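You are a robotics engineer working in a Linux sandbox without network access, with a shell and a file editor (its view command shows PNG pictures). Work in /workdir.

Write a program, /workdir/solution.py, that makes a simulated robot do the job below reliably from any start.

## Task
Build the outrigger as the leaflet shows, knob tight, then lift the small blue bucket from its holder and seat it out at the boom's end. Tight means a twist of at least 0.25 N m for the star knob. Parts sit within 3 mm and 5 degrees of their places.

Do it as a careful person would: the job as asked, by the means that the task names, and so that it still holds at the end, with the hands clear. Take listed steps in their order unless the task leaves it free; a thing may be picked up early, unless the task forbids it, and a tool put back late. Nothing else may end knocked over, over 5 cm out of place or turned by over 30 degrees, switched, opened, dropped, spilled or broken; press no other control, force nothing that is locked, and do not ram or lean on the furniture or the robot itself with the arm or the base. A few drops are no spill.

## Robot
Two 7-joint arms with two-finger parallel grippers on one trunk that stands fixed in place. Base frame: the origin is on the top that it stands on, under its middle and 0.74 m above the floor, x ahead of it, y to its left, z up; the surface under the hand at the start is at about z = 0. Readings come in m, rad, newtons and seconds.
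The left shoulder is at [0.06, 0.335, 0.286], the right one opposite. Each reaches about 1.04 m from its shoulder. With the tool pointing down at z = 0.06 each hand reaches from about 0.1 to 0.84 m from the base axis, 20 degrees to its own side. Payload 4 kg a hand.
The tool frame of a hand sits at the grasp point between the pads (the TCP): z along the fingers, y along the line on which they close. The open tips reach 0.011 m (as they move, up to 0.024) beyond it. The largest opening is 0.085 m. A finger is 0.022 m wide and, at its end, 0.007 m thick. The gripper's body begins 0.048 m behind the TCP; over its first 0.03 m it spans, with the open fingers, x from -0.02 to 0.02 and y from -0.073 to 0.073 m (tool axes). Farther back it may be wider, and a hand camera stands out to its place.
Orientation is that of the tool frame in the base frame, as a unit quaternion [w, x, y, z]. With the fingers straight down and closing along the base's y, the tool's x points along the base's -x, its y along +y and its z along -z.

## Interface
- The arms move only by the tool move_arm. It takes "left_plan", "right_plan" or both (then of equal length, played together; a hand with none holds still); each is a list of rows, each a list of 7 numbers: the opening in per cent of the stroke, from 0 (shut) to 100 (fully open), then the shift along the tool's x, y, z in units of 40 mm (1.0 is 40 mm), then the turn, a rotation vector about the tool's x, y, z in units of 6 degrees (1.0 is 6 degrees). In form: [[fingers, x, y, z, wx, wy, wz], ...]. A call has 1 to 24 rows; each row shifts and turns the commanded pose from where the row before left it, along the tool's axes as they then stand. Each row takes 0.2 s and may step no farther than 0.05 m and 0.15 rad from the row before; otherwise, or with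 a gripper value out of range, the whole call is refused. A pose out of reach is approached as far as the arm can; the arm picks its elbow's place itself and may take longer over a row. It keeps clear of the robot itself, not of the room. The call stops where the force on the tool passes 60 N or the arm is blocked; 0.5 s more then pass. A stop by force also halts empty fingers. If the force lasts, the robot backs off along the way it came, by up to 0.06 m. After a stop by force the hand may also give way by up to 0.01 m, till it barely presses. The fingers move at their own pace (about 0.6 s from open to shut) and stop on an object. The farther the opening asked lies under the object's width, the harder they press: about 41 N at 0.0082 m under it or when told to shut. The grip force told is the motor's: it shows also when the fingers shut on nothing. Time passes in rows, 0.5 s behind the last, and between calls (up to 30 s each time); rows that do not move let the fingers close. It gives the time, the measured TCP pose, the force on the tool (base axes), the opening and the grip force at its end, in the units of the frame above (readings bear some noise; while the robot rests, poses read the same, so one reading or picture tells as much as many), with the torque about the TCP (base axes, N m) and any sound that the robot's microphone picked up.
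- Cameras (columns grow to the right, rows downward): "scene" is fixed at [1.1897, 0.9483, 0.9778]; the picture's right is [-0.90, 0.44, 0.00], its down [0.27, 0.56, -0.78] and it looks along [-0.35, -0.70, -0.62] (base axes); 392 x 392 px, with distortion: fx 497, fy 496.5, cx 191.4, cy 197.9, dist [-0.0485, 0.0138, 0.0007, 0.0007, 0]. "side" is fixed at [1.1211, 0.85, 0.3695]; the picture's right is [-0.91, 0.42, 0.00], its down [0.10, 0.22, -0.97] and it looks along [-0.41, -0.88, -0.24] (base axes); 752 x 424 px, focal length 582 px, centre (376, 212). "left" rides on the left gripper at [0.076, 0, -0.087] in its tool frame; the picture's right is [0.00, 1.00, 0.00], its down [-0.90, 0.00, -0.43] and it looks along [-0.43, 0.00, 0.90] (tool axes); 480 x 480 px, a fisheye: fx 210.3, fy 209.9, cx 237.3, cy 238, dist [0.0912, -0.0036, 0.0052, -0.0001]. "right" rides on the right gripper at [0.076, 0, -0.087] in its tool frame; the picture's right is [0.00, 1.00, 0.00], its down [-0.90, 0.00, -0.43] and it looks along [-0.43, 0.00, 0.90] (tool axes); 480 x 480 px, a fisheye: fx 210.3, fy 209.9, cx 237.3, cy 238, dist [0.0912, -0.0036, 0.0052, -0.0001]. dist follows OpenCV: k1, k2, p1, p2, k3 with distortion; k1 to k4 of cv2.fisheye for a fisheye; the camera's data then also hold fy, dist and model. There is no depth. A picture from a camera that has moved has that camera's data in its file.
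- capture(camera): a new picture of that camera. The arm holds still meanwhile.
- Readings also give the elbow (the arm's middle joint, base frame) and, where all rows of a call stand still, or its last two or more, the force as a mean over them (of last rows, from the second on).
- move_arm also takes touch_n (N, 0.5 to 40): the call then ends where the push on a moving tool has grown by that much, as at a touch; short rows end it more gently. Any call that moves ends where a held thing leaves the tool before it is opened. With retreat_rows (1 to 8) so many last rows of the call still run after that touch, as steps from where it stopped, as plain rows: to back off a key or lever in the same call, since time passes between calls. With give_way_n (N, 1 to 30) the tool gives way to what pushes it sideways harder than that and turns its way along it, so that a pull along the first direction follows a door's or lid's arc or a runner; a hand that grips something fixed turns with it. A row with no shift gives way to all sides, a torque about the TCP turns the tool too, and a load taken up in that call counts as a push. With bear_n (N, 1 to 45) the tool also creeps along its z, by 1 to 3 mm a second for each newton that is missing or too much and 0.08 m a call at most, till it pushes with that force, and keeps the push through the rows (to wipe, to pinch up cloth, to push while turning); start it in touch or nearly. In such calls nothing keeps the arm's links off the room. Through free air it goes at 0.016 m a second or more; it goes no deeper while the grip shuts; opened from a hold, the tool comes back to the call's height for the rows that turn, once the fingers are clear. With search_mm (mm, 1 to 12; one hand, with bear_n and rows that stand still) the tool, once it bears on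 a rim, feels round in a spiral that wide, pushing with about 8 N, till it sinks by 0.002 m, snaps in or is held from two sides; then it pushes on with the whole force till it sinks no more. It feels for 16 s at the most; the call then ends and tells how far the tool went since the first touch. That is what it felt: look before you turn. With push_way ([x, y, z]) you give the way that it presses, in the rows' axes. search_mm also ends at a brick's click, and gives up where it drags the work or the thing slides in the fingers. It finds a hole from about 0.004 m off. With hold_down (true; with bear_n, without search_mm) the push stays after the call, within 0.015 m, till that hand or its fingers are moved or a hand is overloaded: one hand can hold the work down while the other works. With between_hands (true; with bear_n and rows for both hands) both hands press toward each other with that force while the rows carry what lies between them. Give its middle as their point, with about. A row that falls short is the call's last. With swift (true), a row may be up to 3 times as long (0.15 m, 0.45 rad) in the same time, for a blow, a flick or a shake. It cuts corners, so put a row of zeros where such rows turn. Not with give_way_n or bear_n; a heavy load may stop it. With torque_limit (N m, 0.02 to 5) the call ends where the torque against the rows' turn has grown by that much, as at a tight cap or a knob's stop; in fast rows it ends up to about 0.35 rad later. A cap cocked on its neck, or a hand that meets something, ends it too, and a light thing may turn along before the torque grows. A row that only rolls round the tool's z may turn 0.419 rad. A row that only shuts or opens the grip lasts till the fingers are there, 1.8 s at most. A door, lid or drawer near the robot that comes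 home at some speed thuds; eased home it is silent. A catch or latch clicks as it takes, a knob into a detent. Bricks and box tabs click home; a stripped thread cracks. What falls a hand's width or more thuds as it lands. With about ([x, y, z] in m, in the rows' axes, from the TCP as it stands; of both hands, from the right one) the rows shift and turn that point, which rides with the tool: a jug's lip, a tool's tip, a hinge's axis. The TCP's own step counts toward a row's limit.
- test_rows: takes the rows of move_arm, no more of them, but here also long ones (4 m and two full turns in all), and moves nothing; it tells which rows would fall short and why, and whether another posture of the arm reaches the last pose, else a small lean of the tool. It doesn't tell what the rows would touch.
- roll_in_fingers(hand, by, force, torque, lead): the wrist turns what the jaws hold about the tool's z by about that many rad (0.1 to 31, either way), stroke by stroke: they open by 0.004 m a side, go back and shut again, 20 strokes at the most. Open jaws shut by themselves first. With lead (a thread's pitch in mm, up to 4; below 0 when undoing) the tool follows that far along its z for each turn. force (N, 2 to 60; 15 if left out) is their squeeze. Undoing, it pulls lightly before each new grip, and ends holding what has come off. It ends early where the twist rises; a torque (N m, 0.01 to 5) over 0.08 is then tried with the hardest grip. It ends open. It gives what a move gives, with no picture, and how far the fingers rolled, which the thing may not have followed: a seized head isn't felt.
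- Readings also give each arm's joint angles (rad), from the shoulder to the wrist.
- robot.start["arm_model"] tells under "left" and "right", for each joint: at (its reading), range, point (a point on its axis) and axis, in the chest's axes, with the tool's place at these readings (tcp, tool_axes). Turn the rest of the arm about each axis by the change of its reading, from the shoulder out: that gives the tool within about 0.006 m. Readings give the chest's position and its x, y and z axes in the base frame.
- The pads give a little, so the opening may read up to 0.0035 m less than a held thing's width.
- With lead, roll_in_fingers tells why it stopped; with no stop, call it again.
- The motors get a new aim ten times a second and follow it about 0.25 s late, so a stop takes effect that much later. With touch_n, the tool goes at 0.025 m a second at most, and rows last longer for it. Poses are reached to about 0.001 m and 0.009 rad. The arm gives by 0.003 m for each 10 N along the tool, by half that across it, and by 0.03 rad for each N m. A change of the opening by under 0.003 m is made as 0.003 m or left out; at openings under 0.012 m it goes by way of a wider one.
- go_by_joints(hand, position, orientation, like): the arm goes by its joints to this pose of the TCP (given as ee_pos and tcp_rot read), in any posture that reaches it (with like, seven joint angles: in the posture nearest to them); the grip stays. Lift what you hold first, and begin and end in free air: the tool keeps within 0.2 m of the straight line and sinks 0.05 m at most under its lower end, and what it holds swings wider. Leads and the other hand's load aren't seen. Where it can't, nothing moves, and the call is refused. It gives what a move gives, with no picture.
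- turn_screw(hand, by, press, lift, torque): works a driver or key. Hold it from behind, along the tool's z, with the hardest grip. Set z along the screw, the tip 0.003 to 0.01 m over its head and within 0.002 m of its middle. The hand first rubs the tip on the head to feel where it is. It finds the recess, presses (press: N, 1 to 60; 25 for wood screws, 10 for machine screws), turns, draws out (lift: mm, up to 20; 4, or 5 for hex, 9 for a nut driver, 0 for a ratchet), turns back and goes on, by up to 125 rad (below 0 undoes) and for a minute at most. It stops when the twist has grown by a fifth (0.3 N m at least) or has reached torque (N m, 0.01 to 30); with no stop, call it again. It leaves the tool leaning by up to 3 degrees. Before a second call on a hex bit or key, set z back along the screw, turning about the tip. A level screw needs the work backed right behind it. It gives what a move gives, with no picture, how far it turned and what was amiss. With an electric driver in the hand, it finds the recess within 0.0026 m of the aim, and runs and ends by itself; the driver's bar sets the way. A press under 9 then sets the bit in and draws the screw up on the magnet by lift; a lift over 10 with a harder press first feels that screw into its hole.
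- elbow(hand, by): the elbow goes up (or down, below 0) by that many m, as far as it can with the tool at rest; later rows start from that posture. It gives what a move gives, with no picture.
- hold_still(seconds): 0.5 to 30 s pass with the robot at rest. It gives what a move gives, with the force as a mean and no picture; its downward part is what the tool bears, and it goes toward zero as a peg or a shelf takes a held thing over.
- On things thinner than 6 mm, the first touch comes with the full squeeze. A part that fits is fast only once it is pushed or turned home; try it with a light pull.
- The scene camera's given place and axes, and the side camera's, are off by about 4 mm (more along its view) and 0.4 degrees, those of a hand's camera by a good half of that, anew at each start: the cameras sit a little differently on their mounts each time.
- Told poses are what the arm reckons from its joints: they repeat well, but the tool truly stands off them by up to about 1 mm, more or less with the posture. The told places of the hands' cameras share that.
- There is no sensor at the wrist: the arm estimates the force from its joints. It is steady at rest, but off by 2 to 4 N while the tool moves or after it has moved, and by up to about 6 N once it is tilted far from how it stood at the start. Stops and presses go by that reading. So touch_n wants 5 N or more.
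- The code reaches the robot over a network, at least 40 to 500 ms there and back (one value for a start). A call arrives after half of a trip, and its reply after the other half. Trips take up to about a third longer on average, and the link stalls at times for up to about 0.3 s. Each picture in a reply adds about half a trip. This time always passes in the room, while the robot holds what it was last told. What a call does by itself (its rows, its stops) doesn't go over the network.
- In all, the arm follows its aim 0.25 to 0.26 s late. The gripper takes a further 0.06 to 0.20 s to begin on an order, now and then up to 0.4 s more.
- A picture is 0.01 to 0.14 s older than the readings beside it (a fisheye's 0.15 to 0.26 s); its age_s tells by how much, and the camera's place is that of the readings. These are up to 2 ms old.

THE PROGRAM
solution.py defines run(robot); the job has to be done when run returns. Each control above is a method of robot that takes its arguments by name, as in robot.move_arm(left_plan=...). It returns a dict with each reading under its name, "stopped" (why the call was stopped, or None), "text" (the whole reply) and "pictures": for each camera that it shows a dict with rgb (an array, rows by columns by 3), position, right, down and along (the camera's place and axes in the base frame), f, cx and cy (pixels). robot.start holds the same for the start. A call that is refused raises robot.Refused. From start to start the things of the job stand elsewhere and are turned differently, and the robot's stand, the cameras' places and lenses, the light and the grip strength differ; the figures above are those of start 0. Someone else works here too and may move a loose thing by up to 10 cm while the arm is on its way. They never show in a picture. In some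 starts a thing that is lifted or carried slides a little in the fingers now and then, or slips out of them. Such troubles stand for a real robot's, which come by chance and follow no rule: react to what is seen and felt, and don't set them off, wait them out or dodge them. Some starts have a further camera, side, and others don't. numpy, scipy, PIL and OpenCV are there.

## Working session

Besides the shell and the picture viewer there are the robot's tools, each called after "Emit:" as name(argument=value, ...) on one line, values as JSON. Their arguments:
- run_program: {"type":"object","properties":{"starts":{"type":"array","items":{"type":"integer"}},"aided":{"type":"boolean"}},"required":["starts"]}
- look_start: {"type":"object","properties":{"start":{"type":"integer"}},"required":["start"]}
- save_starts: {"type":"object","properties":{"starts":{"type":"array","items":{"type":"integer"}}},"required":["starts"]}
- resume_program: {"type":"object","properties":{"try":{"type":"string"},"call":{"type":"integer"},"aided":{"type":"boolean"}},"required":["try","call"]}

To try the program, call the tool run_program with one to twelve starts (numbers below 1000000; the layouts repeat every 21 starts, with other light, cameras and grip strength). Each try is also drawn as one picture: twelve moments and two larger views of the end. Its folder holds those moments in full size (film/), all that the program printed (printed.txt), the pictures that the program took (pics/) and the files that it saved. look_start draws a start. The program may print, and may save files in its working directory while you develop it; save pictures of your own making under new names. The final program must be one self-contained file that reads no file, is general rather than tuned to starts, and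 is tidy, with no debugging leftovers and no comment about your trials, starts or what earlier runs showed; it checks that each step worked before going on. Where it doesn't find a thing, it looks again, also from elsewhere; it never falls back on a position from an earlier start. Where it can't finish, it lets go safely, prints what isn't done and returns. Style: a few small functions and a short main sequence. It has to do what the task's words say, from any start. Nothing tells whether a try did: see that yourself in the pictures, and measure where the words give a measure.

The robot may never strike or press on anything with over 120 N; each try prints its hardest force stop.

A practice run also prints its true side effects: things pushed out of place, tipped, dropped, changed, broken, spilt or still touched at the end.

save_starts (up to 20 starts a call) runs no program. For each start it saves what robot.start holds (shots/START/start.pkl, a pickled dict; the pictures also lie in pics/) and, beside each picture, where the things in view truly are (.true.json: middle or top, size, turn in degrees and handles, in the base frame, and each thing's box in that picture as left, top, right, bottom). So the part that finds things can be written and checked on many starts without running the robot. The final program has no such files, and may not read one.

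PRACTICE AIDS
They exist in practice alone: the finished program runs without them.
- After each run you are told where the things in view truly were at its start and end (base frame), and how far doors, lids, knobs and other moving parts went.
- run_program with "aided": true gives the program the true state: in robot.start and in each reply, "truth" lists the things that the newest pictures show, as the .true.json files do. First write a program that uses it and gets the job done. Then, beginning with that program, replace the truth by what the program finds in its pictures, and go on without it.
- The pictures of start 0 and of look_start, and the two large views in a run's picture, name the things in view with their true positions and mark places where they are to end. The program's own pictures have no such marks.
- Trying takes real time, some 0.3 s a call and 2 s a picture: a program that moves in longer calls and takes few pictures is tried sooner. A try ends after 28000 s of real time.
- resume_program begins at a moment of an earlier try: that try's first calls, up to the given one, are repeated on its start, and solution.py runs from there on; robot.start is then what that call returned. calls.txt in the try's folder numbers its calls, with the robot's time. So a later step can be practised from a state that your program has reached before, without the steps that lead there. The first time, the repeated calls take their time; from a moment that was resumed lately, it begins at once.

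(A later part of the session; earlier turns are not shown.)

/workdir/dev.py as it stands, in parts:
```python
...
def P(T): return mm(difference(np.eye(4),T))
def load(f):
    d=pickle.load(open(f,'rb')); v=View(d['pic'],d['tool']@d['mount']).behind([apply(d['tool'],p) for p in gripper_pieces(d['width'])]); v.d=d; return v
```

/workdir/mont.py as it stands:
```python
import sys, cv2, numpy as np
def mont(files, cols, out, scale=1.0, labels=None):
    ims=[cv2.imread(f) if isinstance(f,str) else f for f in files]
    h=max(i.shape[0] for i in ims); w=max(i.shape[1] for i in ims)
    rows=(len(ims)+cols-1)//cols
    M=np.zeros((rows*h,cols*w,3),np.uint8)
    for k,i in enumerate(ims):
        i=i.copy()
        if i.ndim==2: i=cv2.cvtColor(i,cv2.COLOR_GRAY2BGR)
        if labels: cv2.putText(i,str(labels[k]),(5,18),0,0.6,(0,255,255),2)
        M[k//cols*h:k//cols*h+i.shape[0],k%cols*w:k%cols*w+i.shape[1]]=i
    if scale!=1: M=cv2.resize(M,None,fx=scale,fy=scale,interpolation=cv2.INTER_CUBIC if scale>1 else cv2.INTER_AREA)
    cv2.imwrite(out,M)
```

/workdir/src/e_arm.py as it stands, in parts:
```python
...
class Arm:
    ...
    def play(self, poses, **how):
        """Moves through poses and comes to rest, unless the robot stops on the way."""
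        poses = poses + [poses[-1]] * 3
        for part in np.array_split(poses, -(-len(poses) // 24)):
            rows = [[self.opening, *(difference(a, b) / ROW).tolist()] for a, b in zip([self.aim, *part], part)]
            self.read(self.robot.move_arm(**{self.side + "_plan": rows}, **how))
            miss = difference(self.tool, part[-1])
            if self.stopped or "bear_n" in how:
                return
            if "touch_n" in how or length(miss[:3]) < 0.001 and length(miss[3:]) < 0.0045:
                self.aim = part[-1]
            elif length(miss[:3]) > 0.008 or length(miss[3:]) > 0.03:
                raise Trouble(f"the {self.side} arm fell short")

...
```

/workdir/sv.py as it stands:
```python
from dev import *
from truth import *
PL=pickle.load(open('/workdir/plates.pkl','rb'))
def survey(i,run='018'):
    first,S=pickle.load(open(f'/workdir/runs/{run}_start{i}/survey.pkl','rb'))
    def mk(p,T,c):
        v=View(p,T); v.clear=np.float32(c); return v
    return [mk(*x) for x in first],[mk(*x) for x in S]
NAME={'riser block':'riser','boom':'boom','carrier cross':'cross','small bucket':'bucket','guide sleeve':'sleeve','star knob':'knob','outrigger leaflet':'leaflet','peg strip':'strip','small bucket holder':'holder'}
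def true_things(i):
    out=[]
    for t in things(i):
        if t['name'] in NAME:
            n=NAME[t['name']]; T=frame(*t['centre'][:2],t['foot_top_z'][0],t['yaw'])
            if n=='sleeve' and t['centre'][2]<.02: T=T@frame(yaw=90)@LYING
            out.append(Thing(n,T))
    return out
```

```bash
cd /workdir; grep -nE "^survey" runs/046_start3014/log.txt | cut -c1-330; awk '/ t14[0-9][0-9] /,/ t18[4-9][0-9] /' runs/046_start3014/log.txt | sed 's/move_arm//; s/  */ /g' | cut -c1-170 | head -120
```

```text
17:survey 5 views; plate [512.38 -80.34  -0.     0.    -0.   135.02]; plate* [0, 0, 0, 0]; leaflet [2, 281, 0, 5]; bucket [-264, 8, 14, 18]; holder [-264, 8, 0, 18]; strip [378, -174, 0, 0]; cross [436, 72, 0, -117]; knob [-251, -165, 0, -130]; boom [-19, -176, 0, -2]; riser [-13, -106, 0, 7]; sleeve [190, 9, 0, -135]; sleeve [1
126:survey 11 views; plate [512.38 -80.34  -0.     0.    -0.   135.02]; plate* [0, 0, 0, 0]; riser* [-1, 0, 12, 0]; leaflet [1, 279, 0, 5]; bucket [-265, 8, 14, 18]; holder [-265, 8, 0, 18]; strip [379, -174, 0, 0]; cross [436, 72, 0, -117]; knob [-252, -165, 0, -128]; boom [22, -69, 6, 8]T; sleeve [269, 64, 0, -135]; sleeve [18
185:survey 11 views; plate [512.38 -80.34  -0.     0.    -0.   135.02]; plate* [0, 0, 0, 0]; riser* [-1, 0, 12, 0]; leaflet [2, 280, 0, 5]; bucket [-265, 9, 14, 18]; holder [-265, 9, 0, 18]; strip [379, -175, 0, 0]; cross [437, 73, 0, -117]; knob [-252, -165, 0, -128]; boom [49, -129, 0, -1]; sleeve [270, 64, 0, -135]; sleeve [1
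247:survey 11 views; plate [512.38 -80.34  -0.     0.    -0.   135.02]; plate* [0, 0, 0, 0]; riser* [-1, 0, 12, 0]; leaflet [1, 279, 0, 5]; bucket [-265, 8, 14, 18]; holder [-265, 8, 0, 18]; strip [379, -174, 0, 0]; cross [437, 72, 0, -117]; knob [-251, -166, 0, -128]; boom [54, -98, 0, 0]; sleeve [269, 64, 0, -136]; sleeve [187
435:survey 8 views; plate [512.38 -80.34  -0.     0.    -0.   135.02]; plate* [0, 0, 0, 0]; riser* [-1, 0, 12, 0]; cross* [204, 1, 56, 180]; knob* [-46, 0, 56, -136]; boom* [70, 1, 44, 0]; sleeve* [131, 0, 70, -110]; sleeve* [279, 0, 70, -30]; sleeve* [204, -74, 70, 170]; leaflet [52, 234, 0, 30]; bucket [-265, 8, 14, 18]; holde
469:survey 11 views; plate [512.38 -80.34  -0.     0.    -0.   135.02]; plate* [0, 0, 0, 0]; riser* [-1, 0, 12, 0]; cross* [204, 1, 56, 180]; knob* [-46, 0, 56, -136]; boom* [70, 1, 44, 0]; sleeve* [131, 0, 70, -110]; sleeve* [279, 0, 70, -30]; sleeve* [204, -74, 70, 170]; leaflet [50, 235, 0, 29]; bucket [-265, 8, 14, 18]; hold
503:survey 11 views; plate [512.38 -80.34  -0.     0.    -0.   135.02]; plate* [0, 0, 0, 0]; riser* [-1, 0, 12, 0]; cross* [204, 1, 56, 180]; knob* [-46, 0, 56, -136]; boom* [70, 1, 44, 0]; sleeve* [131, 0, 70, -110]; sleeve* [279, 0, 70, -30]; sleeve* [204, -74, 70, 170]; leaflet [50, 234, 0, 29]; bucket [-265, 8, 14, 18]; hold
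535:survey 11 views; plate [512.38 -80.34  -0.     0.    -0.   135.02]; plate* [0, 0, 0, 0]; riser* [-1, 0, 12, 0]; cross* [204, 1, 56, 180]; knob* [-46, 0, 56, -136]; boom* [70, 1, 44, 0]; sleeve* [131, 0, 70, -110]; sleeve* [279, 0, 70, -30]; sleeve* [204, -74, 70, 170]; leaflet [50, 234, 0, 30]; bucket [-265, 8, 14, 17]; hold
569:survey 11 views; plate [512.38 -80.34  -0.     0.    -0.   135.02]; plate* [0, 0, 0, 0]; riser* [-1, 0, 12, 0]; cross* [204, 1, 56, 180]; knob* [-46, 0, 56, -136]; boom* [70, 1, 44, 0]; sleeve* [131, 0, 70, -110]; sleeve* [279, 0, 70, -30]; sleeve* [204, -74, 70, 170]; leaflet [50, 235, 0, 29]; bucket [-265, 8, 14, 18]; hold
603:survey 11 views; plate [512.38 -80.34  -0.     0.    -0.   135.02]; plate* [0, 0, 0, 0]; riser* [-1, 0, 12, 0]; cross* [204, 1, 56, 180]; knob* [-46, 0, 56, -136]; boom* [70, 1, 44, 0]; sleeve* [131, 0, 70, -110]; sleeve* [279, 0, 70, -30]; sleeve* [204, -74, 70, 170]; leaflet [50, 234, 0, 29]; bucket [-265, 8, 14, 18]; hold
638:survey 11 views; plate [512.38 -80.34  -0.     0.    -0.   135.02]; plate* [0, 0, 0, 0]; riser* [-1, 0, 12, 0]; cross* [204, 1, 56, 180]; knob* [-46, 0, 56, -136]; boom* [70, 1, 44, 0]; sleeve* [131, 0, 70, -110]; sleeve* [279, 0, 70, -30]; sleeve* [204, -74, 70, 170]; leaflet [52, 231, 0, 30]; bucket [-265, 8, 14, 18]; hold
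672:survey 11 views; plate [512.38 -80.34  -0.     0.    -0.   135.02]; plate* [0, 0, 0, 0]; riser* [-1, 0, 12, 0]; cross* [204, 1, 56, 180]; knob* [-46, 0, 56, -136]; boom* [70, 1, 44, 0]; sleeve* [131, 0, 70, -110]; sleeve* [279, 0, 70, -30]; sleeve* [204, -74, 70, 170]; leaflet [52, 232, 0, 30]; bucket [-265, 8, 14, 18]; hold
711:survey 11 views; plate [512.38 -80.34  -0.     0.    -0.   135.02]; plate* [0, 0, 0, 0]; riser* [-1, 0, 12, 0]; cross* [204, 1, 56, 180]; knob* [-46, 0, 56, -136]; boom* [70, 1, 44, 0]; sleeve* [131, 0, 70, -110]; sleeve* [279, 0, 70, -30]; sleeve* [204, -74, 70, 170]; leaflet [52, 232, 0, 30]; bucket [-265, 8, 14, 19]; hold
 #408 t1400 {'left_plan': 8} p[326. 77.5 186.1] F[-2.3 -1.4 3. ] w33.7 
refit[72] sleeve share 0.95 moved [-0. -0.6 0. -0. 0. -0.2] at [278.8 -0.4 70. -0. -0. -30.2] ERR [ 1.1 -0.3 -0. ]
fit_part === sleeve DONE [278.8 -0.4 70. -0. -0. -30.2] [43.0s]
fit_part TROUBLE no sleeve was found
 #410 t1403 {'left_plan': 6} p[326. 76.9 199.8] F[-0.7 -0.5 5.3] w33.7 
 #411 t1437 {'right_plan': 15} p[ 655.7 -194.4 317.9] F[-1.2 -0.3 2.1] w34.0 
 #413 t1448 {'right_plan': 12} p[496.9 -22.6 319.7] F[-2.4 0.3 0.6] w34.0 
 #415 t1482 {'right_plan': 14} p[ 625.3 -278.4 313.9] F[-2.6 1.3 1.6] w34.0 
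 #417 t1488 {'right_plan': 13} p[ 448.4 -628.5 395.6] F[-2.1 1.8 0.7] w34.0 
 #418 t1492 {'right_plan': 13} p[ 168.9 -736.8 460.6] F[-0.9 2.2 -0.9] w34.0 
 #419 t1495 {'left_plan': 14} p[ 327.4 -175.4 181.2] F[-0.6 3.3 1.3] w33.7 
refit[73] sleeve share 0.14 moved [ 0. 1. 0.1 -1.2 0. 0. ] at [-31.5 225.8 7.9 9.9 89.6 -9.9] ERR [-133.1 218.7 -91.1]
 #421 t1500 {'left_plan': 18} p[557.5 334.1 182.1] F[-0.5 0.2 1.4] w33.7 
 #422 t1504 {'left_plan': 17} p[172.6 723. 183.1] F[ 0.2 -0.1 1.4] w33.7 
 #423 t1509 {'left_plan': 17} p[-200. 532.2 180.6] F[-0.4 0.3 1.9] w33.7 
refit[74] sleeve share 0.00 moved [-0. -0. -0. 0. -0. -0.] at [816.7 -5.5 7.9 -5. 89.9 5. ] ERR [567.8 -2.3 -91.1]
 #425 t1515 {'left_plan': 24} p[442.1 456.4 179.1] F[-0.4 1.7 2.6] w33.7 
 #426 t1520 {'left_plan': 23} p[221.7 -94.4 182.3] F[-1.4 1.2 -0.1] w33.7 
refit[75] sleeve share 0.36 moved [ 0. 0.4 -3.6 -0.5 -0. -0. ] at [101.3 254.9 7.9 12.4 89.4 -12.4] ERR [ -0.7 246.3 -91.1]
 #428 t1523 {'left_plan': 6} p[ 226.4 -106. 180.3] F[-0.8 0.9 0.9] w33.7 
refit[76] sleeve share 0.30 moved [-0. 2.9 -1.2 2.4 0. 0. ] at [ 90. 254.4 7.9 6.8 89.8 -6.8] ERR [-11.2 249.3 -91.1]
 #430 t1528 {'right_plan': 17} p[-215.7 -803.5 379.7] F[-1.2 0.4 -0.6] w34.0 
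 #431 t1530 {'left_plan': 9} p[ 208.3 -220.7 181. ] F[-2. 0.9 0.5] w33.7 
refit[77] sleeve share 0.02 moved [-0. -4.8 -0. 2.3 -0. 0. ] at [ 25.5 352.1 7.9 14.6 89.1 -14.6] ERR [-76.9 342.2 -91.1]
 #433 t1534 {'left_plan': 10} p[ 274.9 -110.4 223.1] F[-1.3 0.5 2.7] w33.7 
refit[78] sleeve share 0.02 moved [ 0.7 1.1 0. -0. 0. 0. ] at [ 81. 210.6 0. -0. 0. -135.3] ERR [-48.9 209.9 -70. ]
 #435 t1538 {'left_plan': 12} p[240.6 17.6 340. ] F[-1.4 3. -0.4] w33.7 
 #436 t1542 {'right_plan': 17} p[ 282.9 -710.5 282.7] F[-3.2 -0.2 2. ] w34.0 
 #437 t1546 {'right_plan': 17} p[ 388.2 -319.5 182. ] F[-1.9 -2.8 -0.5] w34.0 
refit[79] sleeve share 0.14 moved [-0. 5.4 -6.8 0.5 -0. -0. ] at [ -96.3 228.6 7.9 102.3 40. -102.3] ERR [-247.6 208.3 -91.1]
 #439 t1550 {'right_plan': 13} p[ 513.3 -358.9 320.2] F[-2.3 -0.3 0. ] w34.0 
 #440 t1552 elbow {'hand': 'right', 'by': 0.25} p[ 513.3 -358.9 320.2] F[-1.8 -1. -0.6] w34.0 q[ 0.4 0.4 0.6 1.4 -0.2 1.4 0.2] ['right hand out of reach, approached as fa
 #442 t1556 {'left_plan': 14} p[407.8 236.7 341.1] F[-0.5 -0.4 2.4] w33.7 
 #443 t1560 {'right_plan': 16} p[661.7 -39.5 199.4] F[-1.3 0.3 1. ] w34.0 
 #445 t1564 {'right_plan': 13} p[ 591.4 -188.5 379.5] F[-2.6 2.2 -1.2] w34.0 
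 #446 t1567 {'left_plan': 10} p[475.1 195.5 199.9] F[-0.9 2.2 0.9] w33.7 
 #448 t1574 {'left_plan': 22} p[338.1 741.6 350.2] F[-0.7 0.9 0.2] w33.7 
 #449 t1579 {'left_plan': 21} p[-216.1 807.5 380.9] F[-0.3 1.1 1.7] w33.7 
 #450 t1585 {'right_plan': 23} p[306.5 306.9 198.9] F[-1.7 0.1 1.8] w34.0 
 #452 t1590 {'right_plan': 19} p[169.3 -17.6 321.9] F[-1. 0.1 -0.2] w34.0 
 #454 t1596 {'right_plan': 24} p[ 407.6 -237.2 340.1] F[-1.8 1.4 1. ] w34.0 
 #455 t1602 {'left_plan': 22} p[408.9 615.8 312.2] F[0.1 1.9 1.3] w33.7 
 #456 t1607 {'left_plan': 22} p[291.3 77.6 243. ] F[0. 2.2 0.2] w33.7 
 #458 t1612 {'left_plan': 11} p[371.9 149.8 339.2] F[-3. 1.7 1.9] w33.7 
 #459 t1615 {'right_plan': 12} p[ 624.3 -278.9 315. ] F[-1.6 0.7 -0.1] w34.0 
survey 8 views; plate [512.38 -80.34 -0. 0. -0. 135.02]; plate* [0, 0, 0, 0]; riser* [-1, 0, 12, 0]; cross* [204, 1, 56, 180]; knob* [-46, 0, 56, -136]; boom* [70, 1, 44,
fit_part TROUBLE no sleeve was found
 #461 t1620 {'left_plan': 10} p[271.9 65. 292.6] F[ 0.7 2.8 -1.2] w33.7 
refit[80] sleeve share 0.50 moved [ 0.1 0.4 -0. -0. 0. -0. ] at [203.9 74.7 70. -0. 0. 179.8] ERR [74. 74. -0.]
 #463 t1623 {'right_plan': 8} p[ 656.4 -195.5 320. ] F[-1.2 1.5 1.9] w34.0 
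 #465 t1627 {'left_plan': 13} p[495. 54.8 319.6] F[-1.4 1. 1.5] w33.7 
 #467 t1632 {'left_plan': 20} p[372.3 509.8 340. ] F[1.3 0.6 1.7] w33.7 
 #468 t1637 {'right_plan': 19} p[320.5 99.5 321.1] F[0.7 0. 0.1] w34.0 
 #470 t1642 {'left_plan': 15} p[ 30. 803.7 364.7] F[ 0.8 -1.2 0.4] w33.7 
 #471 t1647 {'left_plan': 15} p[-329.5 718.5 381.2] F[1.2 0.9 0.4] w33.7 
 #472 t1650 {'right_plan': 11} p[160. 190.6 320.2] F[-2.1 2. 1.4] w34.0 
 #474 t1654 {'right_plan': 14} p[ 446.5 -126.3 331.2] F[-2.6 1. 0.5] w34.0 
 #475 t1657 {'right_plan': 13} p[ 408.8 -422.4 340.8] F[-3.1 0.7 0.1] w34.0 
 #476 t1662 {'left_plan': 18} p[219. 807. 363.3] F[-0.6 3.6 0.4] w33.7 
 #477 t1666 {'left_plan': 17} p[508.8 341.1 340.8] F[-1. 1.2 0.8] w33.7 
 #478 t1670 {'left_plan': 17} p[271.5 -13.3 320.9] F[0.8 0.8 1.1] w33.7 
 #480 t1676 {'right_plan': 13} p[ 624.4 -280. 314.1] F[-2.1 0.2 1.2] w34.0 
 #482 t1680 {'right_plan': 10} p[ 513.4 -358.4 320.2] F[0.9 0.6 0.8] w34.0 
 #484 t1684 {'left_plan': 14} p[407.9 236.6 339. ] F[-0.5 -0.5 1.3] w33.7 
 #485 t1688 {'right_plan': 16} p[662. -40.1 200.5] F[-1.5 -1.6 1.3] w34.0 
 #487 t1692 {'right_plan': 13} p[ 591.8 -188.4 379.8] F[-1.9 0.5 0.6] w34.0 
 #488 t1695 {'left_plan': 10} p[473.8 196. 200.2] F[-0.3 1.7 1.7] w33.7 
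 #490 t1701 {'left_plan': 22} p[339.8 741.7 355. ] F[1.4 1.8 3.7] w33.7 
 #491 t1706 {'left_plan': 21} p[-215. 804.8 381.6] F[-0.6 2.7 0.6] w33.7 
 #492 t1712 {'right_plan': 23} p[308.9 308.5 201.6] F[-1.7 -0.2 0.4] w34.0 
 #494 t1717 {'right_plan': 19} p[168.7 -18.3 320.3] F[-0.5 1.7 -0.5] w34.0 
 #496 t1723 {'right_plan': 24} p[ 407.3 -236.9 340. ] F[-4.2 0. -0.2] w34.0 
 #497 t1728 {'left_plan': 22} p[416.2 594.5 311.9] F[0.1 2.1 1.8] w33.7 
 #498 t1733 {'left_plan': 21} p[287.8 78.1 242.5] F[-1.9 1.3 -0.3] w33.7 
 #500 t1739 {'left_plan': 11} p[371.8 149.7 340.2] F[-1.3 0.6 0.7] w33.7 
 #501 t1742 {'right_plan': 12} p[ 623. -280.8 315.6] F[-1. 1.4 0.5] w34.0 
 #503 t1747 {'right_plan': 9} p[ 643. -355.9 223.1] F[-2.3 1.3 1.9] w34.0 
 #504 t1749 elbow {'hand': 'right', 'by': 0.25} p[ 643.1 -355.9 223.2] F[-2.9 -1.3 1.4] w34.0 q[ 0.2 0.7 0.4 1.1 -0.3 1.4 0.2] ['right hand out of reach, approached as fa
refit[81] sleeve share 0.29 moved [ 6.5 -2.2 0. 0. 0. -0. ] at [-344.6 53.8 0. -0. 0. -135.1] ERR [-474.5 53.1 -70. ]
survey 11 views; plate [512.38 -80.34 -0. 0. -0. 135.02]; plate* [0, 0, 0, 0]; riser* [-1, 0, 12, 0]; cross* [204, 1, 56, 180]; knob* [-46, 0, 56, -136]; boom* [70, 1, 44
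fit_part TROUBLE no sleeve was found
 #506 t1752 {'right_plan': 10} p[ 609.3 -330.1 380.3] F[-1. -0.2 -0.6] w34.0 
 #507 t1755 {'left_plan': 10} p[271.9 65.1 293.1] F[-0.9 1.2 1.6] w33.7 
refit[82] sleeve share 0.52 moved [-0.3 0.4 -0. -0. -0. -0. ] at [204.2 74.6 70. -0. 0. 179.8] ERR [-73.4 74.7 -0. ]
 #509 t1759 {'right_plan': 10} p[ 656.6 -195. 320.1] F[-2.5 0.3 0.9] w34.0 
 #511 t1763 {'left_plan': 13} p[495.5 54.7 320.1] F[0.4 0.7 1.5] w33.7 
 #513 t1768 {'left_plan': 20} p[372.9 510.4 337.6] F[-0.8 1.5 1.7] w33.7 
 #514 t1773 {'right_plan': 19} p[319.6 99.3 318.8] F[-1.2 0. -0.1] w34.0 
 #516 t1777 {'left_plan': 15} p[ 28.3 804.4 363.3] F[-1.6 -0.1 0.3] w33.7 
 #517 t1781 {'left_plan': 15} p[-328.3 720.6 382.2] F[-1. 1.9 -0.7] w33.7 
 #518 t1784 {'right_plan': 11} p[159.6 190.6 320.8] F[-3.5 -0.7 0.4] w34.0 
 #520 t1789 {'right_plan': 14} p[ 447.2 -127. 331.1] F[-0.9 -0.2 2.4] w34.0 
 #521 t1792 {'right_plan': 13} p[ 407.8 -422.9 341. ] F[-0.8 1.3 1.1] w34.0 
 #522 t1796 {'left_plan': 18} p[219.8 805.1 362.9] F[-1.5 0.9 1.6] w33.7 
 #523 t1801 {'left_plan': 17} p[508. 340.2 341.8] F[-0.6 2.3 0.7] w33.7 
 #524 t1805 {'left_plan': 17} p[270.9 -13.2 320.1] F[-0.3 -0.4 2.6] w33.7 
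 #526 t1810 {'right_plan': 13} p[ 624.6 -279.8 314.4] F[-1.1 0.3 -0.9] w34.0 
 #528 t1815 {'right_plan': 10} p[ 513.5 -358.8 320.4] F[ 0.1 1.1 -0.6] w34.0 
 #530 t1819 {'left_plan': 14} p[408.7 236.4 340.6] F[-2.9 -0.7 0.8] w33.7 
 #531 t1823 {'right_plan': 16} p[662.3 -40.3 200.2] F[-4.2 -0.6 -0.7] w34.0 
 #533 t1828 {'right_plan': 13} p[ 591.8 -187. 380.7] F[-3.9 0.5 1.5] w34.0 
 #534 t1830 {'left_plan': 10} p[474.2 196.2 200. ] F[-2.7 0.3 0.5] w33.7 
 #536 t1837 {'left_plan': 22} p[340.7 741.9 351.1] F[-2.6 1.5 0.3] w33.7 
 #537 t1843 {'left_plan': 21} p[-216.2 806.1 379.3] F[ 0.7 2.8 -0.9] w33.7 
```

```bash
cd /workdir; ls runs/046_start3014/ | grep -vE "^(fit|hold|fallen)" | head -40; ls runs/046_start3014/film; grep -n "leaflet" src/*.py | cut -c1-200; sed -n 405,420p runs/046_start3014/calls.txt | cut -c1-220
```

```text
calls.txt
film
film.png
log.txt
pics
printed.txt
solution.py
survey01.pkl
survey02.pkl
survey03.pkl
survey04.pkl
survey05.pkl
survey06.pkl
survey07.pkl
survey08.pkl
survey09.pkl
survey10.pkl
survey11.pkl
survey12.pkl
survey13.pkl
survey14.pkl
survey15.pkl
survey16.pkl
survey17.pkl
survey18.pkl
survey19.pkl
survey20.pkl
survey21.pkl
survey22.pkl
survey23.pkl
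survey24.pkl
survey25.pkl
00_0s.png
01_68s.png
02_137s.png
03_226s.png
04_372s.png
05_577s.png
06_901s.png
07_1187s.png
08_1482s.png
09_1828s.png
10_2249s.png
11_2705s.png
src/b_shapes.py:97:# The plane of the leaflet's sheet, from the middle of its lower edge.
src/b_shapes.py:135:        # The leaflet's foot is drawn in a little: a finger may brush it to fetch what has slid against it.
src/b_shapes.py:136:        "leaflet": Shape([block(0, 0.004 + 0.26 * z, 0.42, 0.185 - 0.52 * z, z - 0.01, z + 0.01) for z in np.arange(14) * 0.02],
src/d_find.py:8:         "leaflet": ("pale", [0.001], range(0, 360, 4)),
src/d_find.py:97:def leaflet_near(views, pose):
src/d_find.py:98:    """(Score, leaflet) near a likely place, by how much of its outline all pictures show and how pale its sheet is in them."""
src/d_find.py:99:    leaflet = Thing("leaflet", pose)
src/d_find.py:100:    leaflet.refit(views, (0.02, 0.02, *FLAT[2:5], 0.1), turns(2), reaches=(16, 10, 6, 3, 2))
src/d_find.py:101:    offset, clarity = np.vstack([edge_rows(view, leaflet.shape, leaflet.pose, 1.5) for view in views]).T[:2]
src/d_find.py:102:    page = apply(leaflet.pose @ SHEET, grid((0, 0.152), 0.14)[::5, ::5] * (1.43, 1, 0))
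src/d_find.py:103:    return np.sum((clarity > 0.1) & (abs(offset) < 1)) / 200 * evidence(views, page, "pale").mean(), leaflet
src/d_find.py:108:    if look == "leaflet":
src/d_find.py:109:        return leaflet_near(views, pose)
src/d_find.py:127:        found += [recognise(views, look, *place, known) for place in itertools.islice(places, {"leaflet": 16, "sleeve": 10}.get(look, 6))]
src/g_bench.py:9:COUNTS = {"leaflet": 1, "bucket": 1, "strip": 1, "cross": 1, "knob": 1, "boom": 1, "riser": 1, "sleeve": 4}
src/g_bench.py:143:            elif name in ("leaflet", "bucket") or score > 0.5 and not thing.lies() or thing.refit(self.look_at(thing)) > 0.6:
src/g_bench.py:151:        """Pictures of the table top alone, less the leaflet and the known things that share a colour with a part."""
src/g_bench.py:153:        alike = [other for other in LOOKS if other == "leaflet" or set(LOOKS[other][0].split()) & set(LOOKS[name][0].split())]
src/h_job.py:3:# Each part in the leaflet's order: what it goes on, its seat there, and how far above that it enters.
405 1393.9 s move_arm
406 1395.9 s move_arm
407 1398.1 s move_arm
408 1400.5 s move_arm
409 1400.8 s capture
410 1403.0 s move_arm
411 1436.8 s move_arm
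412 1437.0 s capture
413 1448.0 s move_arm
414 1448.3 s capture
415 1482.0 s move_arm
416 1482.3 s capture
417 1487.7 s move_arm
418 1491.8 s move_arm
419 1495.4 s move_arm
420 1495.7 s capture
```

```bash
cd /workdir; python3 - <<'E'
import cv2,numpy as np
ims=[cv2.imread(f'runs/046_start3014/film/{n}') for n in ['05_577s.png','06_901s.png','07_1187s.png','08_1482s.png','09_1828s.png','10_2249s.png']]
print(ims[0].shape)
ims=[cv2.resize(i,None,fx=520/i.shape[1],fy=520/i.shape[1]) for i in ims]
cv2.imwrite('v/m.png',np.vstack([np.hstack(ims[:3]),np.hstack(ims[3:])]))
E
ls runs/046_start3014/pics | tail -150 | grep png | head -5
```

```text
(400, 640, 3)
658_right.png
661_left.png
664_right.png
668_right.png
674_left.png
```

View /workdir/v/m.png

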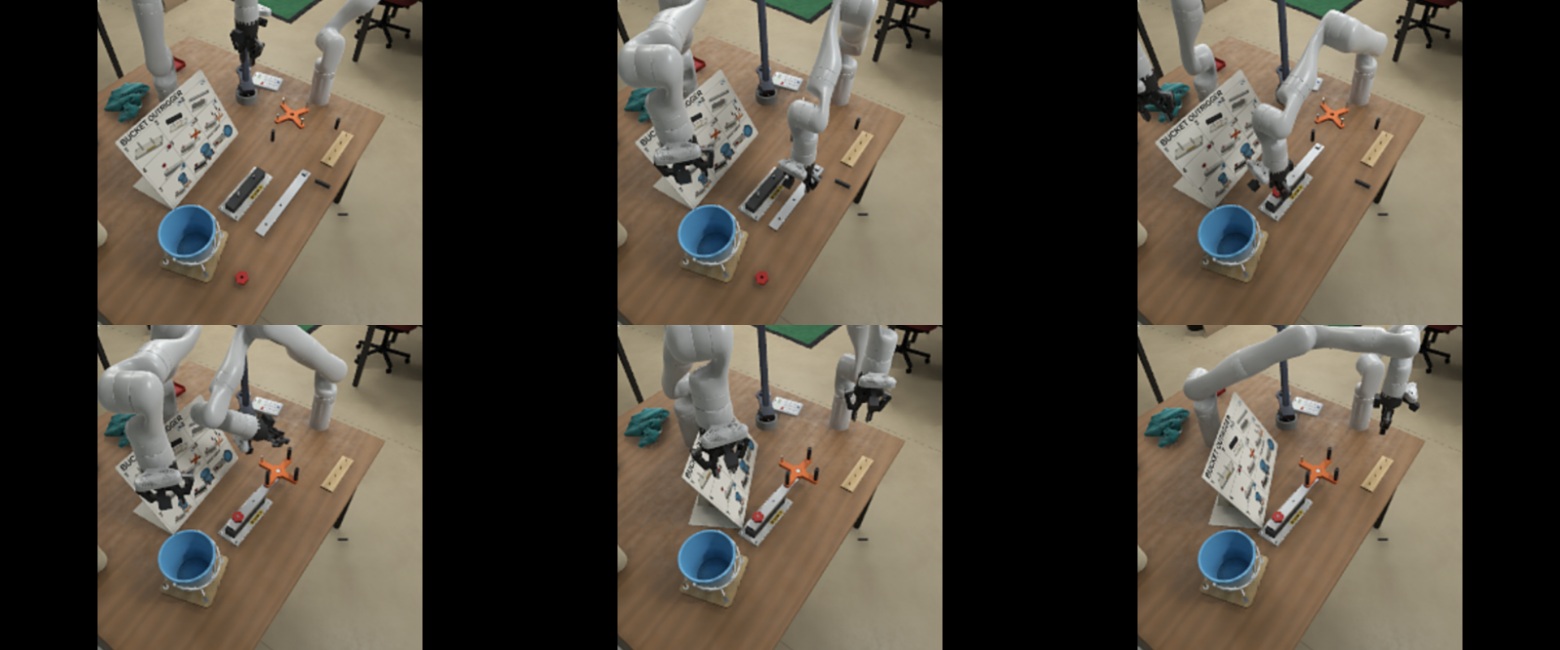

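```bash
cd /workdir; cat src/h_job.py
```

```text
# ---------------------------------------------------------------- handling parts

# Each part in the leaflet's order: what it goes on, its seat there, and how far above that it enters.
Step = collections.namedtuple("Step", "name base seat entry")
STEPS = [Step("riser", "plate", frame(z=0.012), 0.067), Step("boom", "plate", frame(0.07, 0, 0.044), 0.035),
         Step("knob", "plate", frame(-0.045, 0, 0.0633), 0.016), Step("cross", "boom", frame(0.135, 0, 0.012), 0.013),
         *[Step("sleeve", "cross", frame(*pin), 0.034) for pin in PINS], Step("bucket", "cross", frame(z=0.014), 0.058)]
# How a part may have slid in the fingers, a little or a lot, and how the bucket may have drooped on its pinched rim.
SLIDES, SWINGS = ([frame(x, 0, z, pitch=pitch) for x in (-0.006, 0, 0.006) for z in (0, 0.006, 0.012)
                   for pitch in range(-most, most + 1, 5)] for most in (10, 35))
DROOPS = [frame(z=z, roll=roll) for z in (0, 0.005) for roll in range(-28, 29, 4)]


def still_held(arm):
    return abs(arm.width + 0.001 - arm.span) < 0.004


def measure_hold(bench, arm):
    """Sees how the load lies in the fingers; gives the picture with the load masked.

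    One picture tells little about depth, so the farther a slide, the more clearly it has to fit better than a sag."""
    if not still_held(arm):
        raise Trouble(f"the {arm.load.name} is not in the fingers")
    view, small = bench.look_past(arm, arm.load), arm.load.name in ("sleeve", "knob")
    spread = (0.002, 0.0002, 0.003, 0.003, 0.02, 0.003) if small else (0.002, 0.0005, 0.002, 0.03, 0.04, 0.01)
    pads = arm.tool @ frame(pitch=np.degrees(np.arctan2(-arm.tool[2, 0], -arm.tool[2, 2])))
    local, spins = inv(pads) @ arm.tool @ arm.held, turns(36)[:6] if arm.load.name == "knob" else turns(1)
    outline = max((Moved(arm.load.shape, local @ spin) for spin in spins), key=lambda outline: fit([view], outline, pads, spread)[1])
    pose, share = fit([view], outline, pads, (0.0001, *spread[1:]), reaches=(2, 1.5))
    for slides, enough in (([frame()], 0.7), (SLIDES + DROOPS * (arm.load.name == "bucket"), 0.5), (SWINGS, 0.5)):
        slid, other_share = best_fit([view], outline, [pads @ slide for slide in slides], spread)
        if other_share > share + 0.07 + 8 * apart(slid, pose):
            pose, share = slid, other_share
        if max(share, other_share) > enough:
            arm.load.pose = pose @ local
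            arm.held = inv(arm.tool) @ arm.load.pose
            return view.behind(arm.load.hulls())
    raise Trouble(f"the {arm.load.name} lies askew in the fingers")


def hover(bench, arm, grasp, pose):
    """Brings a hand over a pose, opened for a grasp there."""
    arm.span = grasp.span
    arm.opening = arm.wide = 100 * grasp.wide / STROKE
    bench.travel(arm, arm.above(backed(pose, 0.05), 0))


def reach_down(arm, pose):
    """Lowers the open fingers round a part."""
    arm.slide(backed(pose, 0.025))
    arm.slide(pose, touch_n=10)
    if apart(arm.tool, pose) > 0.003:
        raise Trouble("the fingers met something on their way down")


def pick_up(bench, plan):
    """Looks at a part from close by, grips it and lifts it."""
    arm, thing = plan.arm, plan.thing
    hover(bench, arm, plan.grasp, plan.pick)
    before = thing.pose
    if thing.refit([bench.look_past(arm, thing)]) < 0.45 or apart(before, thing.pose) > 0.012:
        raise Trouble(f"the {thing.name} is not where it was")
    reach_down(arm, thing.pose @ inv(before) @ plan.pick)
    arm.grip(0)
    arm.load, arm.held, arm.origin = thing, plan.held, arm.tool
    if not still_held(arm):
        raise Trouble(f"the fingers missed the {thing.name}")
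    lift, shift = lift_for(thing), bench.way_out(arm)
    if shift.any():
        arm.slide(raised(arm.aim, 0.006))
        arm.slide(frame(*shift) @ arm.aim, touch_n=10)
    arm.slide(raised(arm.aim, lift))


def hand_over(bench, give, take):
    """Holds a part up and has the other hand take it."""
    giver, taker = give.arm, take.arm
    bench.travel(giver, give.place)
    if not still_held(giver):
        raise Trouble(f"the {give.thing.name} is not in the fingers")
    hover(bench, taker, take.grasp, backed(take.pick @ frame(z=-0.11), -0.05))
    taker.slide(take.pick @ frame(z=-0.03))
    taker.slide(take.pick, touch_n=8)
    if apart(taker.tool, take.pick) < 0.004:
        taker.grip(0)
    leaver = giver if still_held(taker) else taker
    if leaver is giver:
        taker.load, taker.held, taker.origin = give.thing, inv(taker.tool) @ giver.tool @ giver.held, take.place
    leaver.load = None
    leaver.grip(leaver.wide)
    leaver.slide(leaver.aim @ frame(z=-0.11))
    if leaver is taker:
        raise Trouble(f"the {taker.side} hand could not take the {give.thing.name}")


def height_over(arm, seat):
    return (arm.tool @ arm.held)[2, 3] - seat[2, 3]


def lower_onto(arm, seat, entry, home):
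    """Lowers the load to within home of its seat, feeling round for the hole at need; tells whether it can be let go.

    A load that has strayed far in the search may have sunk beside its pin."""
    arm.slide(raised(seat, entry + 0.006) @ inv(arm.held), touch_n=12)
    for searches in range(3, -1, -1):
        if height_over(arm, seat) > 0.001:
            arm.slide(raised(arm.aim, -height_over(arm, seat) - 0.001), touch_n=8)
        if not still_held(arm):
            return True
        if length((arm.load.pose - seat)[:2, 3]) > 0.0055:
            return False
        if height_over(arm, seat) < home:
            return True
        if searches:
            arm.play([arm.aim], bear_n=8, search_mm=4, push_way=(-arm.tool[2, :3]).tolist())
    return False


def let_go(arm):
    """Opens the fingers and draws them up and clear."""
    arm.load = None
    arm.grip(arm.wide)
    arm.slide(backed(arm.aim, 0.025))
    arm.slide(arm.above(arm.aim, 0.03))


def settle(bench, boom):
    """Presses the boom down between its studs, on which it may have wedged, and sideways against both to square it."""
    middle = Thing("boom", boom.pose @ frame(-0.07, 0, 0.0045))
    plan = plan_move(bench.arms, middle, [(middle.pose, 0)], 0.02, bench.obstacles(boom))
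    if plan:
        hover(bench, plan.arm, plan.grasp, plan.pick)
        reach_down(plan.arm, plan.pick)
        plan.arm.grip(0)
        plan.arm.slide(raised(plan.arm.aim, -0.0045), touch_n=10)
        plan.arm.slide(frame(*0.002 * boom.pose[:3, 1]) @ plan.arm.aim)
        let_go(plan.arm)
    return plan and plan.arm


def sits_on(views, thing, seat):
    """Whether pictures show a part on its seat; the part's pose is set to what they show.

    Pins and studs centre the other parts, but the bucket has play between the sleeves."""
    thing.pose = seat
    share = thing.refit(views, guesses=GUESSES["knob"] if thing.name == "knob" else turns(1))
    return share > 0.6 and apart(thing.pose, seat) < (0.002 if thing.name == "bucket" else 0.004)


def put_down(bench, plan, entry, base=None):
    """Takes the load to the planned place, which goes with its base or is on the table, and lets it go there.

    A load that has tilted in the fingers is first set level and looked at again. A sleeve that is on its pin
    slides home by itself; to press or pull on it would lever the cross off."""
    arm, thing, planned = plan.arm, plan.arm.load, plan.place @ plan.held
    home = 0.02 if not base else entry - 0.008 if thing.name == "sleeve" else 0.003
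    bench.travel(arm, arm.above(planned @ inv(arm.held), entry + 0.025))
    for _ in range(4):
        view, seat, seen = measure_hold(bench, arm), planned, copy.copy(base)
        if base and thing.pose[2, 2] < 0.99:
            arm.slide(raised(planned, entry + 0.025) @ inv(arm.held), touch_n=12)
            continue
        if base and seen.refit([view], (0.001, 0.001, *FLAT[2:5], 0.005)) > 0.45:
            seat = seen.pose @ inv(base.pose) @ planned
        if lower_onto(arm, seat, entry, home):
            let_go(arm)
            thing.pose = seat
            return
        arm.slide(raised(arm.aim, entry + 0.02 - height_over(arm, seat)))
    raise Trouble(f"the {thing.name} did not go onto its seat")


def carry(bench, plan, entry, base=None):
    """Takes a part to the planned place and sees it resting there."""
    thing, last = plan.thing, plan.then or plan
    plan.arm.shunned += [plan.pick, plan.place]
    pick_up(bench, plan)
    measure_hold(bench, plan.arm)
    if plan.then:
        hand_over(bench, plan, plan.then)
    put_down(bench, last, entry, base)
    nearest = base and thing.name == "boom" and settle(bench, thing) or last.arm
    if thing.tumbled and not base:
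        bench.things.remove(thing)
        bench.things += bench.inspect(thing)
    elif not sits_on([nearest.look()], thing, thing.pose):
        raise Trouble(f"the {thing.name} is not on its seat")
    plan.arm.shunned.clear()


def set_aside(bench, thing, goal, crowded=()):
    """Puts a part on a free spot of the table, near a goal and far from crowded parts, and upright if that can be done."""
    reserved = footprints(bench, itertools.takewhile(lambda step: step.name != thing.name, STEPS))
    reserved += [Thing(part.name, part.pose, Shape(part.shape.solids + (0, 0, 0, 0, 0, 0.07, 0.07))) for part in crowded]
    spots, obstacles = bench.free_spots(thing, goal, reserved), bench.obstacles(thing)
    if not spots:
        return False
    plan = plan_move(bench.arms, thing, spots, 0.01, obstacles)
    if not plan and thing.tumbled:
        plan = plan_handover(bench.arms, thing, spots, obstacles)
    if not plan and thing.pose[2, 2] < 0.7:
        plan = plan_move(bench.arms, thing, [(spot @ thing.attitude(), cost) for spot, cost in spots], 0.01, obstacles)
    if plan:
        carry(bench, plan, 0.01)
    return bool(plan)


def rake_in(bench, bar):
    """Draws a bar that lies across the arms' reach nearer, with two open finger tips behind it; tells whether it could."""
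    arm, across = min(bench.arms, key=lambda arm: length(arm.shoulder - bar.middle())), unit(np.cross(UP, bar.pose[:3, 0]))
    inward, others = across * np.sign(across @ (arm.shoulder - bar.middle())), bench.obstacles(bar)
    pulls = list(itertools.takewhile(lambda pull: others.distances(apply(bar.pose, surface(bar.shape)[0]) + pull * inward).min() > 0.01,
                                     (0.02, 0.03, 0.04, 0.05, 0.06)))
    behind = frame(*bar.middle()[:2], 0.002, heading(-inward))
    rakes = [grasp_at(behind @ frame(0.03 + lean / 2400, y), STROKE, lean, margin=0) for y in (0, -0.025, 0.025) for lean in (15, 25, 35)]
    poses = np.array([rake.pose for rake in rakes])
    _, pose = best_pose(arm, poses, strains(arm, poses, 0.02), rakes[0], bench.obstacles())
    if pose is None or not pulls:
        return False
    hover(bench, arm, rakes[0], pose)
    reach_down(arm, pose)
    arm.slide(frame(*(pulls[-1] + 0.005) * inward) @ pose, touch_n=12)
    arm.slide(raised(frame(*-0.004 * inward) @ arm.aim, 0.05))
    bench.survey()
    return True


# ---------------------------------------------------------------- the job

def seat_of(bench, step):
    """Where a part belongs, by its base as that was seen or as it is to stand."""
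    bases = bench.named(step.base, seated=True)
    return (bases[0].pose if bases else seat_of(bench, next(other for other in STEPS if other.name == step.base))) @ step.seat


def footprints(bench, steps):
    """The parts of these steps on their seats, drawn out down to the table."""
    def drawn_out(step):
        solids = SHAPES[step.name].solids + (0, 0, -0.1, 0, 0, 0.1, 0)
        return Thing(step.name, seat_of(bench, step), Shape(solids))
    return [drawn_out(step) for step in steps]


def plan_step(bench, step):
    """The best plan to bring one of the loose parts of a step to its seat, or None."""
    seat, count = seat_of(bench, step), SYMMETRY[step.name]
    seats = [(seat @ turn, 0) for turn in turns(count)]
    if step.name == "bucket":
        seat[:3, :3] = bench.plate.pose[:3, :3]
        seats = [(seat @ turn, 3 * (k > 0)) for k, turn in enumerate(turns(8))]
    plans = [plan_move(bench.arms, thing, seats, step.entry, bench.obstacles(thing))
             for thing in bench.named(step.name, False) if step.name == "bucket" or not thing.tumbled]
    return min(filter(None, plans), key=lambda plan: plan.cost, default=None)


def near(things, others, gap):
    """Those of the things that come within a gap of the others."""
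    return [thing for thing in things if Obstacles(others).distances(np.vstack(thing.hulls())).min() < gap]


def fit_part(bench, step):
    """Clears a part's seat, then brings the part there, by way of the table if no one grasp will do well."""
    regrasp = step.name != "bucket"
    for _ in range(8):
        parts, seat = bench.named(step.name, seated=False), seat_of(bench, step)
        if not parts:
            raise Trouble(f"no {step.name} was found")
        loose = [thing for name in WIDTHS if name not in (step.name, "bucket") for thing in bench.named(name, seated=False)]
        if any(set_aside(bench, thing, thing.pose) for thing in near(loose, footprints(bench, [step]), 0.02)):
            continue
        plan = plan_step(bench, step)
        if plan and plan.cost > 3.5 and regrasp and set_aside(bench, plan.thing, seat):
            regrasp = False
        elif plan:
            carry(bench, plan, step.entry, bench.named(step.base)[0])
            plan.thing.seated = True
            return plan.thing
        elif not (any(set_aside(bench, part, seat) for part in parts) or step.name in ("riser", "boom") and rake_in(bench, parts[0])
                  or any(set_aside(bench, thing, thing.pose, parts) for thing in near(loose, parts, 0.08))):
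            break
    raise Trouble(f"there is no way to bring the {step.name} to its seat")


def twist_up(arm, by, torque):
    """Rolls the knob on in the fingers; tells whether its twist rose to the torque."""
    arm.read(arm.robot.roll_in_fingers(hand=arm.side, by=by, force=15, torque=torque, lead=1.25))
    return "rose to the torque" in arm.stopped and arm.width > 0.03


def tighten(bench, knob):
    """Turns the knob down its stud till it bears, then gives it a last, harder turn."""
    grasp = grasp_at(frame(z=0.003), WIDTHS["knob"])
    poses = [knob.pose @ turn @ grasp.pose for turn in turns(24)]
    for arm, pose in sorted(itertools.product(bench.arms, poses), key=lambda option: option[0].strain(option[1]))[:3]:
        with contextlib.suppress(Trouble):
            hover(bench, arm, grasp, pose)
            reach_down(arm, pose)
            tight = any(twist_up(arm, by, 0.3) and (twist_up(arm, 1, 0.5) or twist_up(arm, 1, 0.35)) for by in (15, 15, 15, 8))
            arm.slide(raised(arm.aim, 0.06))
            if tight:
                knob.pose = raised(knob.pose, -0.0073)
                return
        free_hands(bench)
    raise Trouble("the knob did not come tight")


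def free_hands(bench):
    """Sets a part that is still held back where it came from, and raises the open hands."""
    for arm in bench.arms:
        with contextlib.suppress(Trouble):
            if arm.load and still_held(arm) and length((arm.aim - arm.origin)[:2, 3]) > 0.01:
                bench.travel(arm, arm.above(arm.origin, 0.06))
                arm.slide(raised(arm.origin, 0.02), touch_n=8)
        with contextlib.suppress(Trouble):
            if arm.load and still_held(arm):
                arm.slide(raised(arm.aim, -apply(arm.tool @ arm.held, arm.load.shape.skin)[:, 2].min() - 0.005), touch_n=8)
        with contextlib.suppress(Trouble):
            if arm.opening == 0:
                let_go(arm)
            if arm.tool[2, 3] < 0.2:
                arm.slide(arm.above(arm.aim, 0.2 - arm.tool[2, 3]))


def do_step(bench, step):
    """Fits a part; after a mishap it frees the hands, looks at the seat and over the table, and tries again."""
    for attempts in range(9, -1, -1):
        try:
            return fit_part(bench, step)
        except (Trouble, bench.robot.Refused) as trouble:
            if not attempts:
                raise
            print(f"Looking again: {trouble}.")
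        free_hands(bench)
        part = Thing(step.name, seat_of(bench, step))
        part.seated = sits_on(bench.look_at(part), part, part.pose)
        bench.things += [part] * int(part.seated)
        bench.survey()
        if part.seated:
            return part


def run(robot):
    bench, to_do = Bench(robot), list(STEPS)
    try:
        bench.find_plate()
        bench.survey()
        while to_do:
            part = do_step(bench, to_do[0])
            if part.name == "knob":
                tighten(bench, part)
            to_do.pop(0)
        print("The outrigger is built, the knob is tight and the bucket is seated.")
    except (Trouble, robot.Refused) as trouble:
        print(f"Stopped: {trouble}. Not done: {', '.join(step.name for step in to_do)}.")
    free_hands(bench)
```

```bash
cd /workdir; python3 - <<'E'
import pickle,numpy as np
from dev import *
for k in (7,8,9,10):
    pl,things,views=pickle.load(open(f'runs/046_start3014/survey{k:02d}.pkl','rb'))
    print(k,len(views),[(n,(P(inv(pl)@p)[[0,1,5]]).round().astype(int).tolist()) for n,p,s in things if n in('leaflet','bucket')])
E
cat t21.py | head -60
```

```text
7 11 [('leaflet', [1, 281, 4]), ('bucket', [-265, 8, 18])]
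8 2 [('leaflet', [1, 279, 5]), ('bucket', [-265, 8, 18])]
9 8 [('bucket', [-265, 8, 18])]
10 5 [('leaflet', [52, 234, 30]), ('bucket', [-265, 8, 18])]
# the whole program's motions on true layouts, with no robot and no pictures
from sv import *
import dev
class R:
    class Refused(Exception): pass
out=[]; rows=[0]
def fplay(s,poses,**how):
    for p in poses:
        if not s.reaches(p) and length(s.links(p)[2]-s.shoulder)>0.733: out.append('UNREACH')
    tw=s.posture_now()[3]
    for p in poses: t=s.posture(p)[3]; tw=t+360*round((tw-t)/360)
    rows[0]+=len(poses)+5
    s.tool=s.aim=poses[-1]; s.stopped=''; s.joints=[s.winding*np.radians(s.posture(s.tool)[0]),.4,0,0,0,0,s.winding*np.radians(tw)]; s.elbow=s.links(s.tool)[1]
    s.width=s.opening*STROKE/100
    if s.opening==0: s.width=s.span
    if s.load: s.load.pose=s.tool@s.held
CUR=[None]
_route=dev.route
def route(arm,*a,**k):
    t=time.time(); p=_route(arm,*a,**k)
    if arm.load and len(a)>3 and a[3] is not None:
        d=min(length((q@arm.held)[:2,3]-a[3]) for q in p)
        if d<.115: out.append(f'OVER{d:.3f}')
    if time.time()-t>1.5: out.append(f'slow{time.time()-t:.0f}')
    return p
dev.route=route
Arm.play=fplay; Arm.mirrored=lambda s:False; Arm.raise_elbow=lambda s:None
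class V:
    def behind(s,h): return s
Arm.look=lambda s,p=None:V(); Thing.refit=lambda s,*a,**k:1.0
Bench.look_past=lambda b,a,t:V(); dev.measure_hold=lambda b,a:V(); dev.twist_up=lambda *a:True; dev.camera_mount=lambda p:CAMERA_MOUNT
dev.evidence=lambda v,p,c:np.ones(p.shape[:-1])
_carry=dev.carry
def carry(bench,plan,entry,base=None):
    a=plan.arm; tilt=np.degrees(np.arccos(min(1,-plan.pick[2,2]))); CUR[0]=plan.thing
    out.append(f"{plan.thing.name[:4]}{'' if base else '>TABLE'}:{a.side[0]} c{plan.cost:.1f}"+(f" t{tilt:.0f}" if tilt>9 else '')+(f" r{abs(np.degrees(np.arcsin(plan.pick[2,1]))):.0f}" if abs(plan.pick[2,1])>.01 and plan.thing.name!='bucket' else ''))
    _carry(bench,plan,entry,base)
dev.carry=carry
_settle=dev.settle
def settle(b,t):
    _pm=dev.plan_move; L=[]
    def pm(*a,**k):
        p=_pm(*a,**k); L.append(p); return p
    dev.plan_move=pm; r=_settle(b,t); dev.plan_move=_pm; p=L[-1]
    out.append('NOSETTLE' if not p else f"settle:{p.arm.side[0]} c{p.cost:.1f} t{np.degrees(np.arccos(min(1,-p.pick[2,2]))):.0f} r{abs(np.degrees(np.arcsin(p.pick[2,1]))):.0f}")
    return r
dev.settle=settle
_rake=dev.rake_in
def rake(b,t):
    P0=[]; _sl=Arm.slide
    def sl(a,target,*x,**k): P0.append(target); _sl(a,target,*x,**k)
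    Arm.slide=sl; Bench.survey=lambda b:None
    try: r=_rake(b,t)
    finally: Arm.slide=_sl
    if r:
        d=(P0[2]-P0[1])[:3,3]; t.pose=frame(*d*(1-.005/length(d)))@t.pose; gap=Obstacles([t]).distances(apply(P0[2],finger_points(STROKE))).min()
        out.append(f'RAKE {length(d)*1000:.0f} t{np.degrees(np.arccos(-P0[1][2,2])):.0f} gap{gap*1000:.1f}')
    else: out.append('norake')
    return r
dev.rake_in=rake
```

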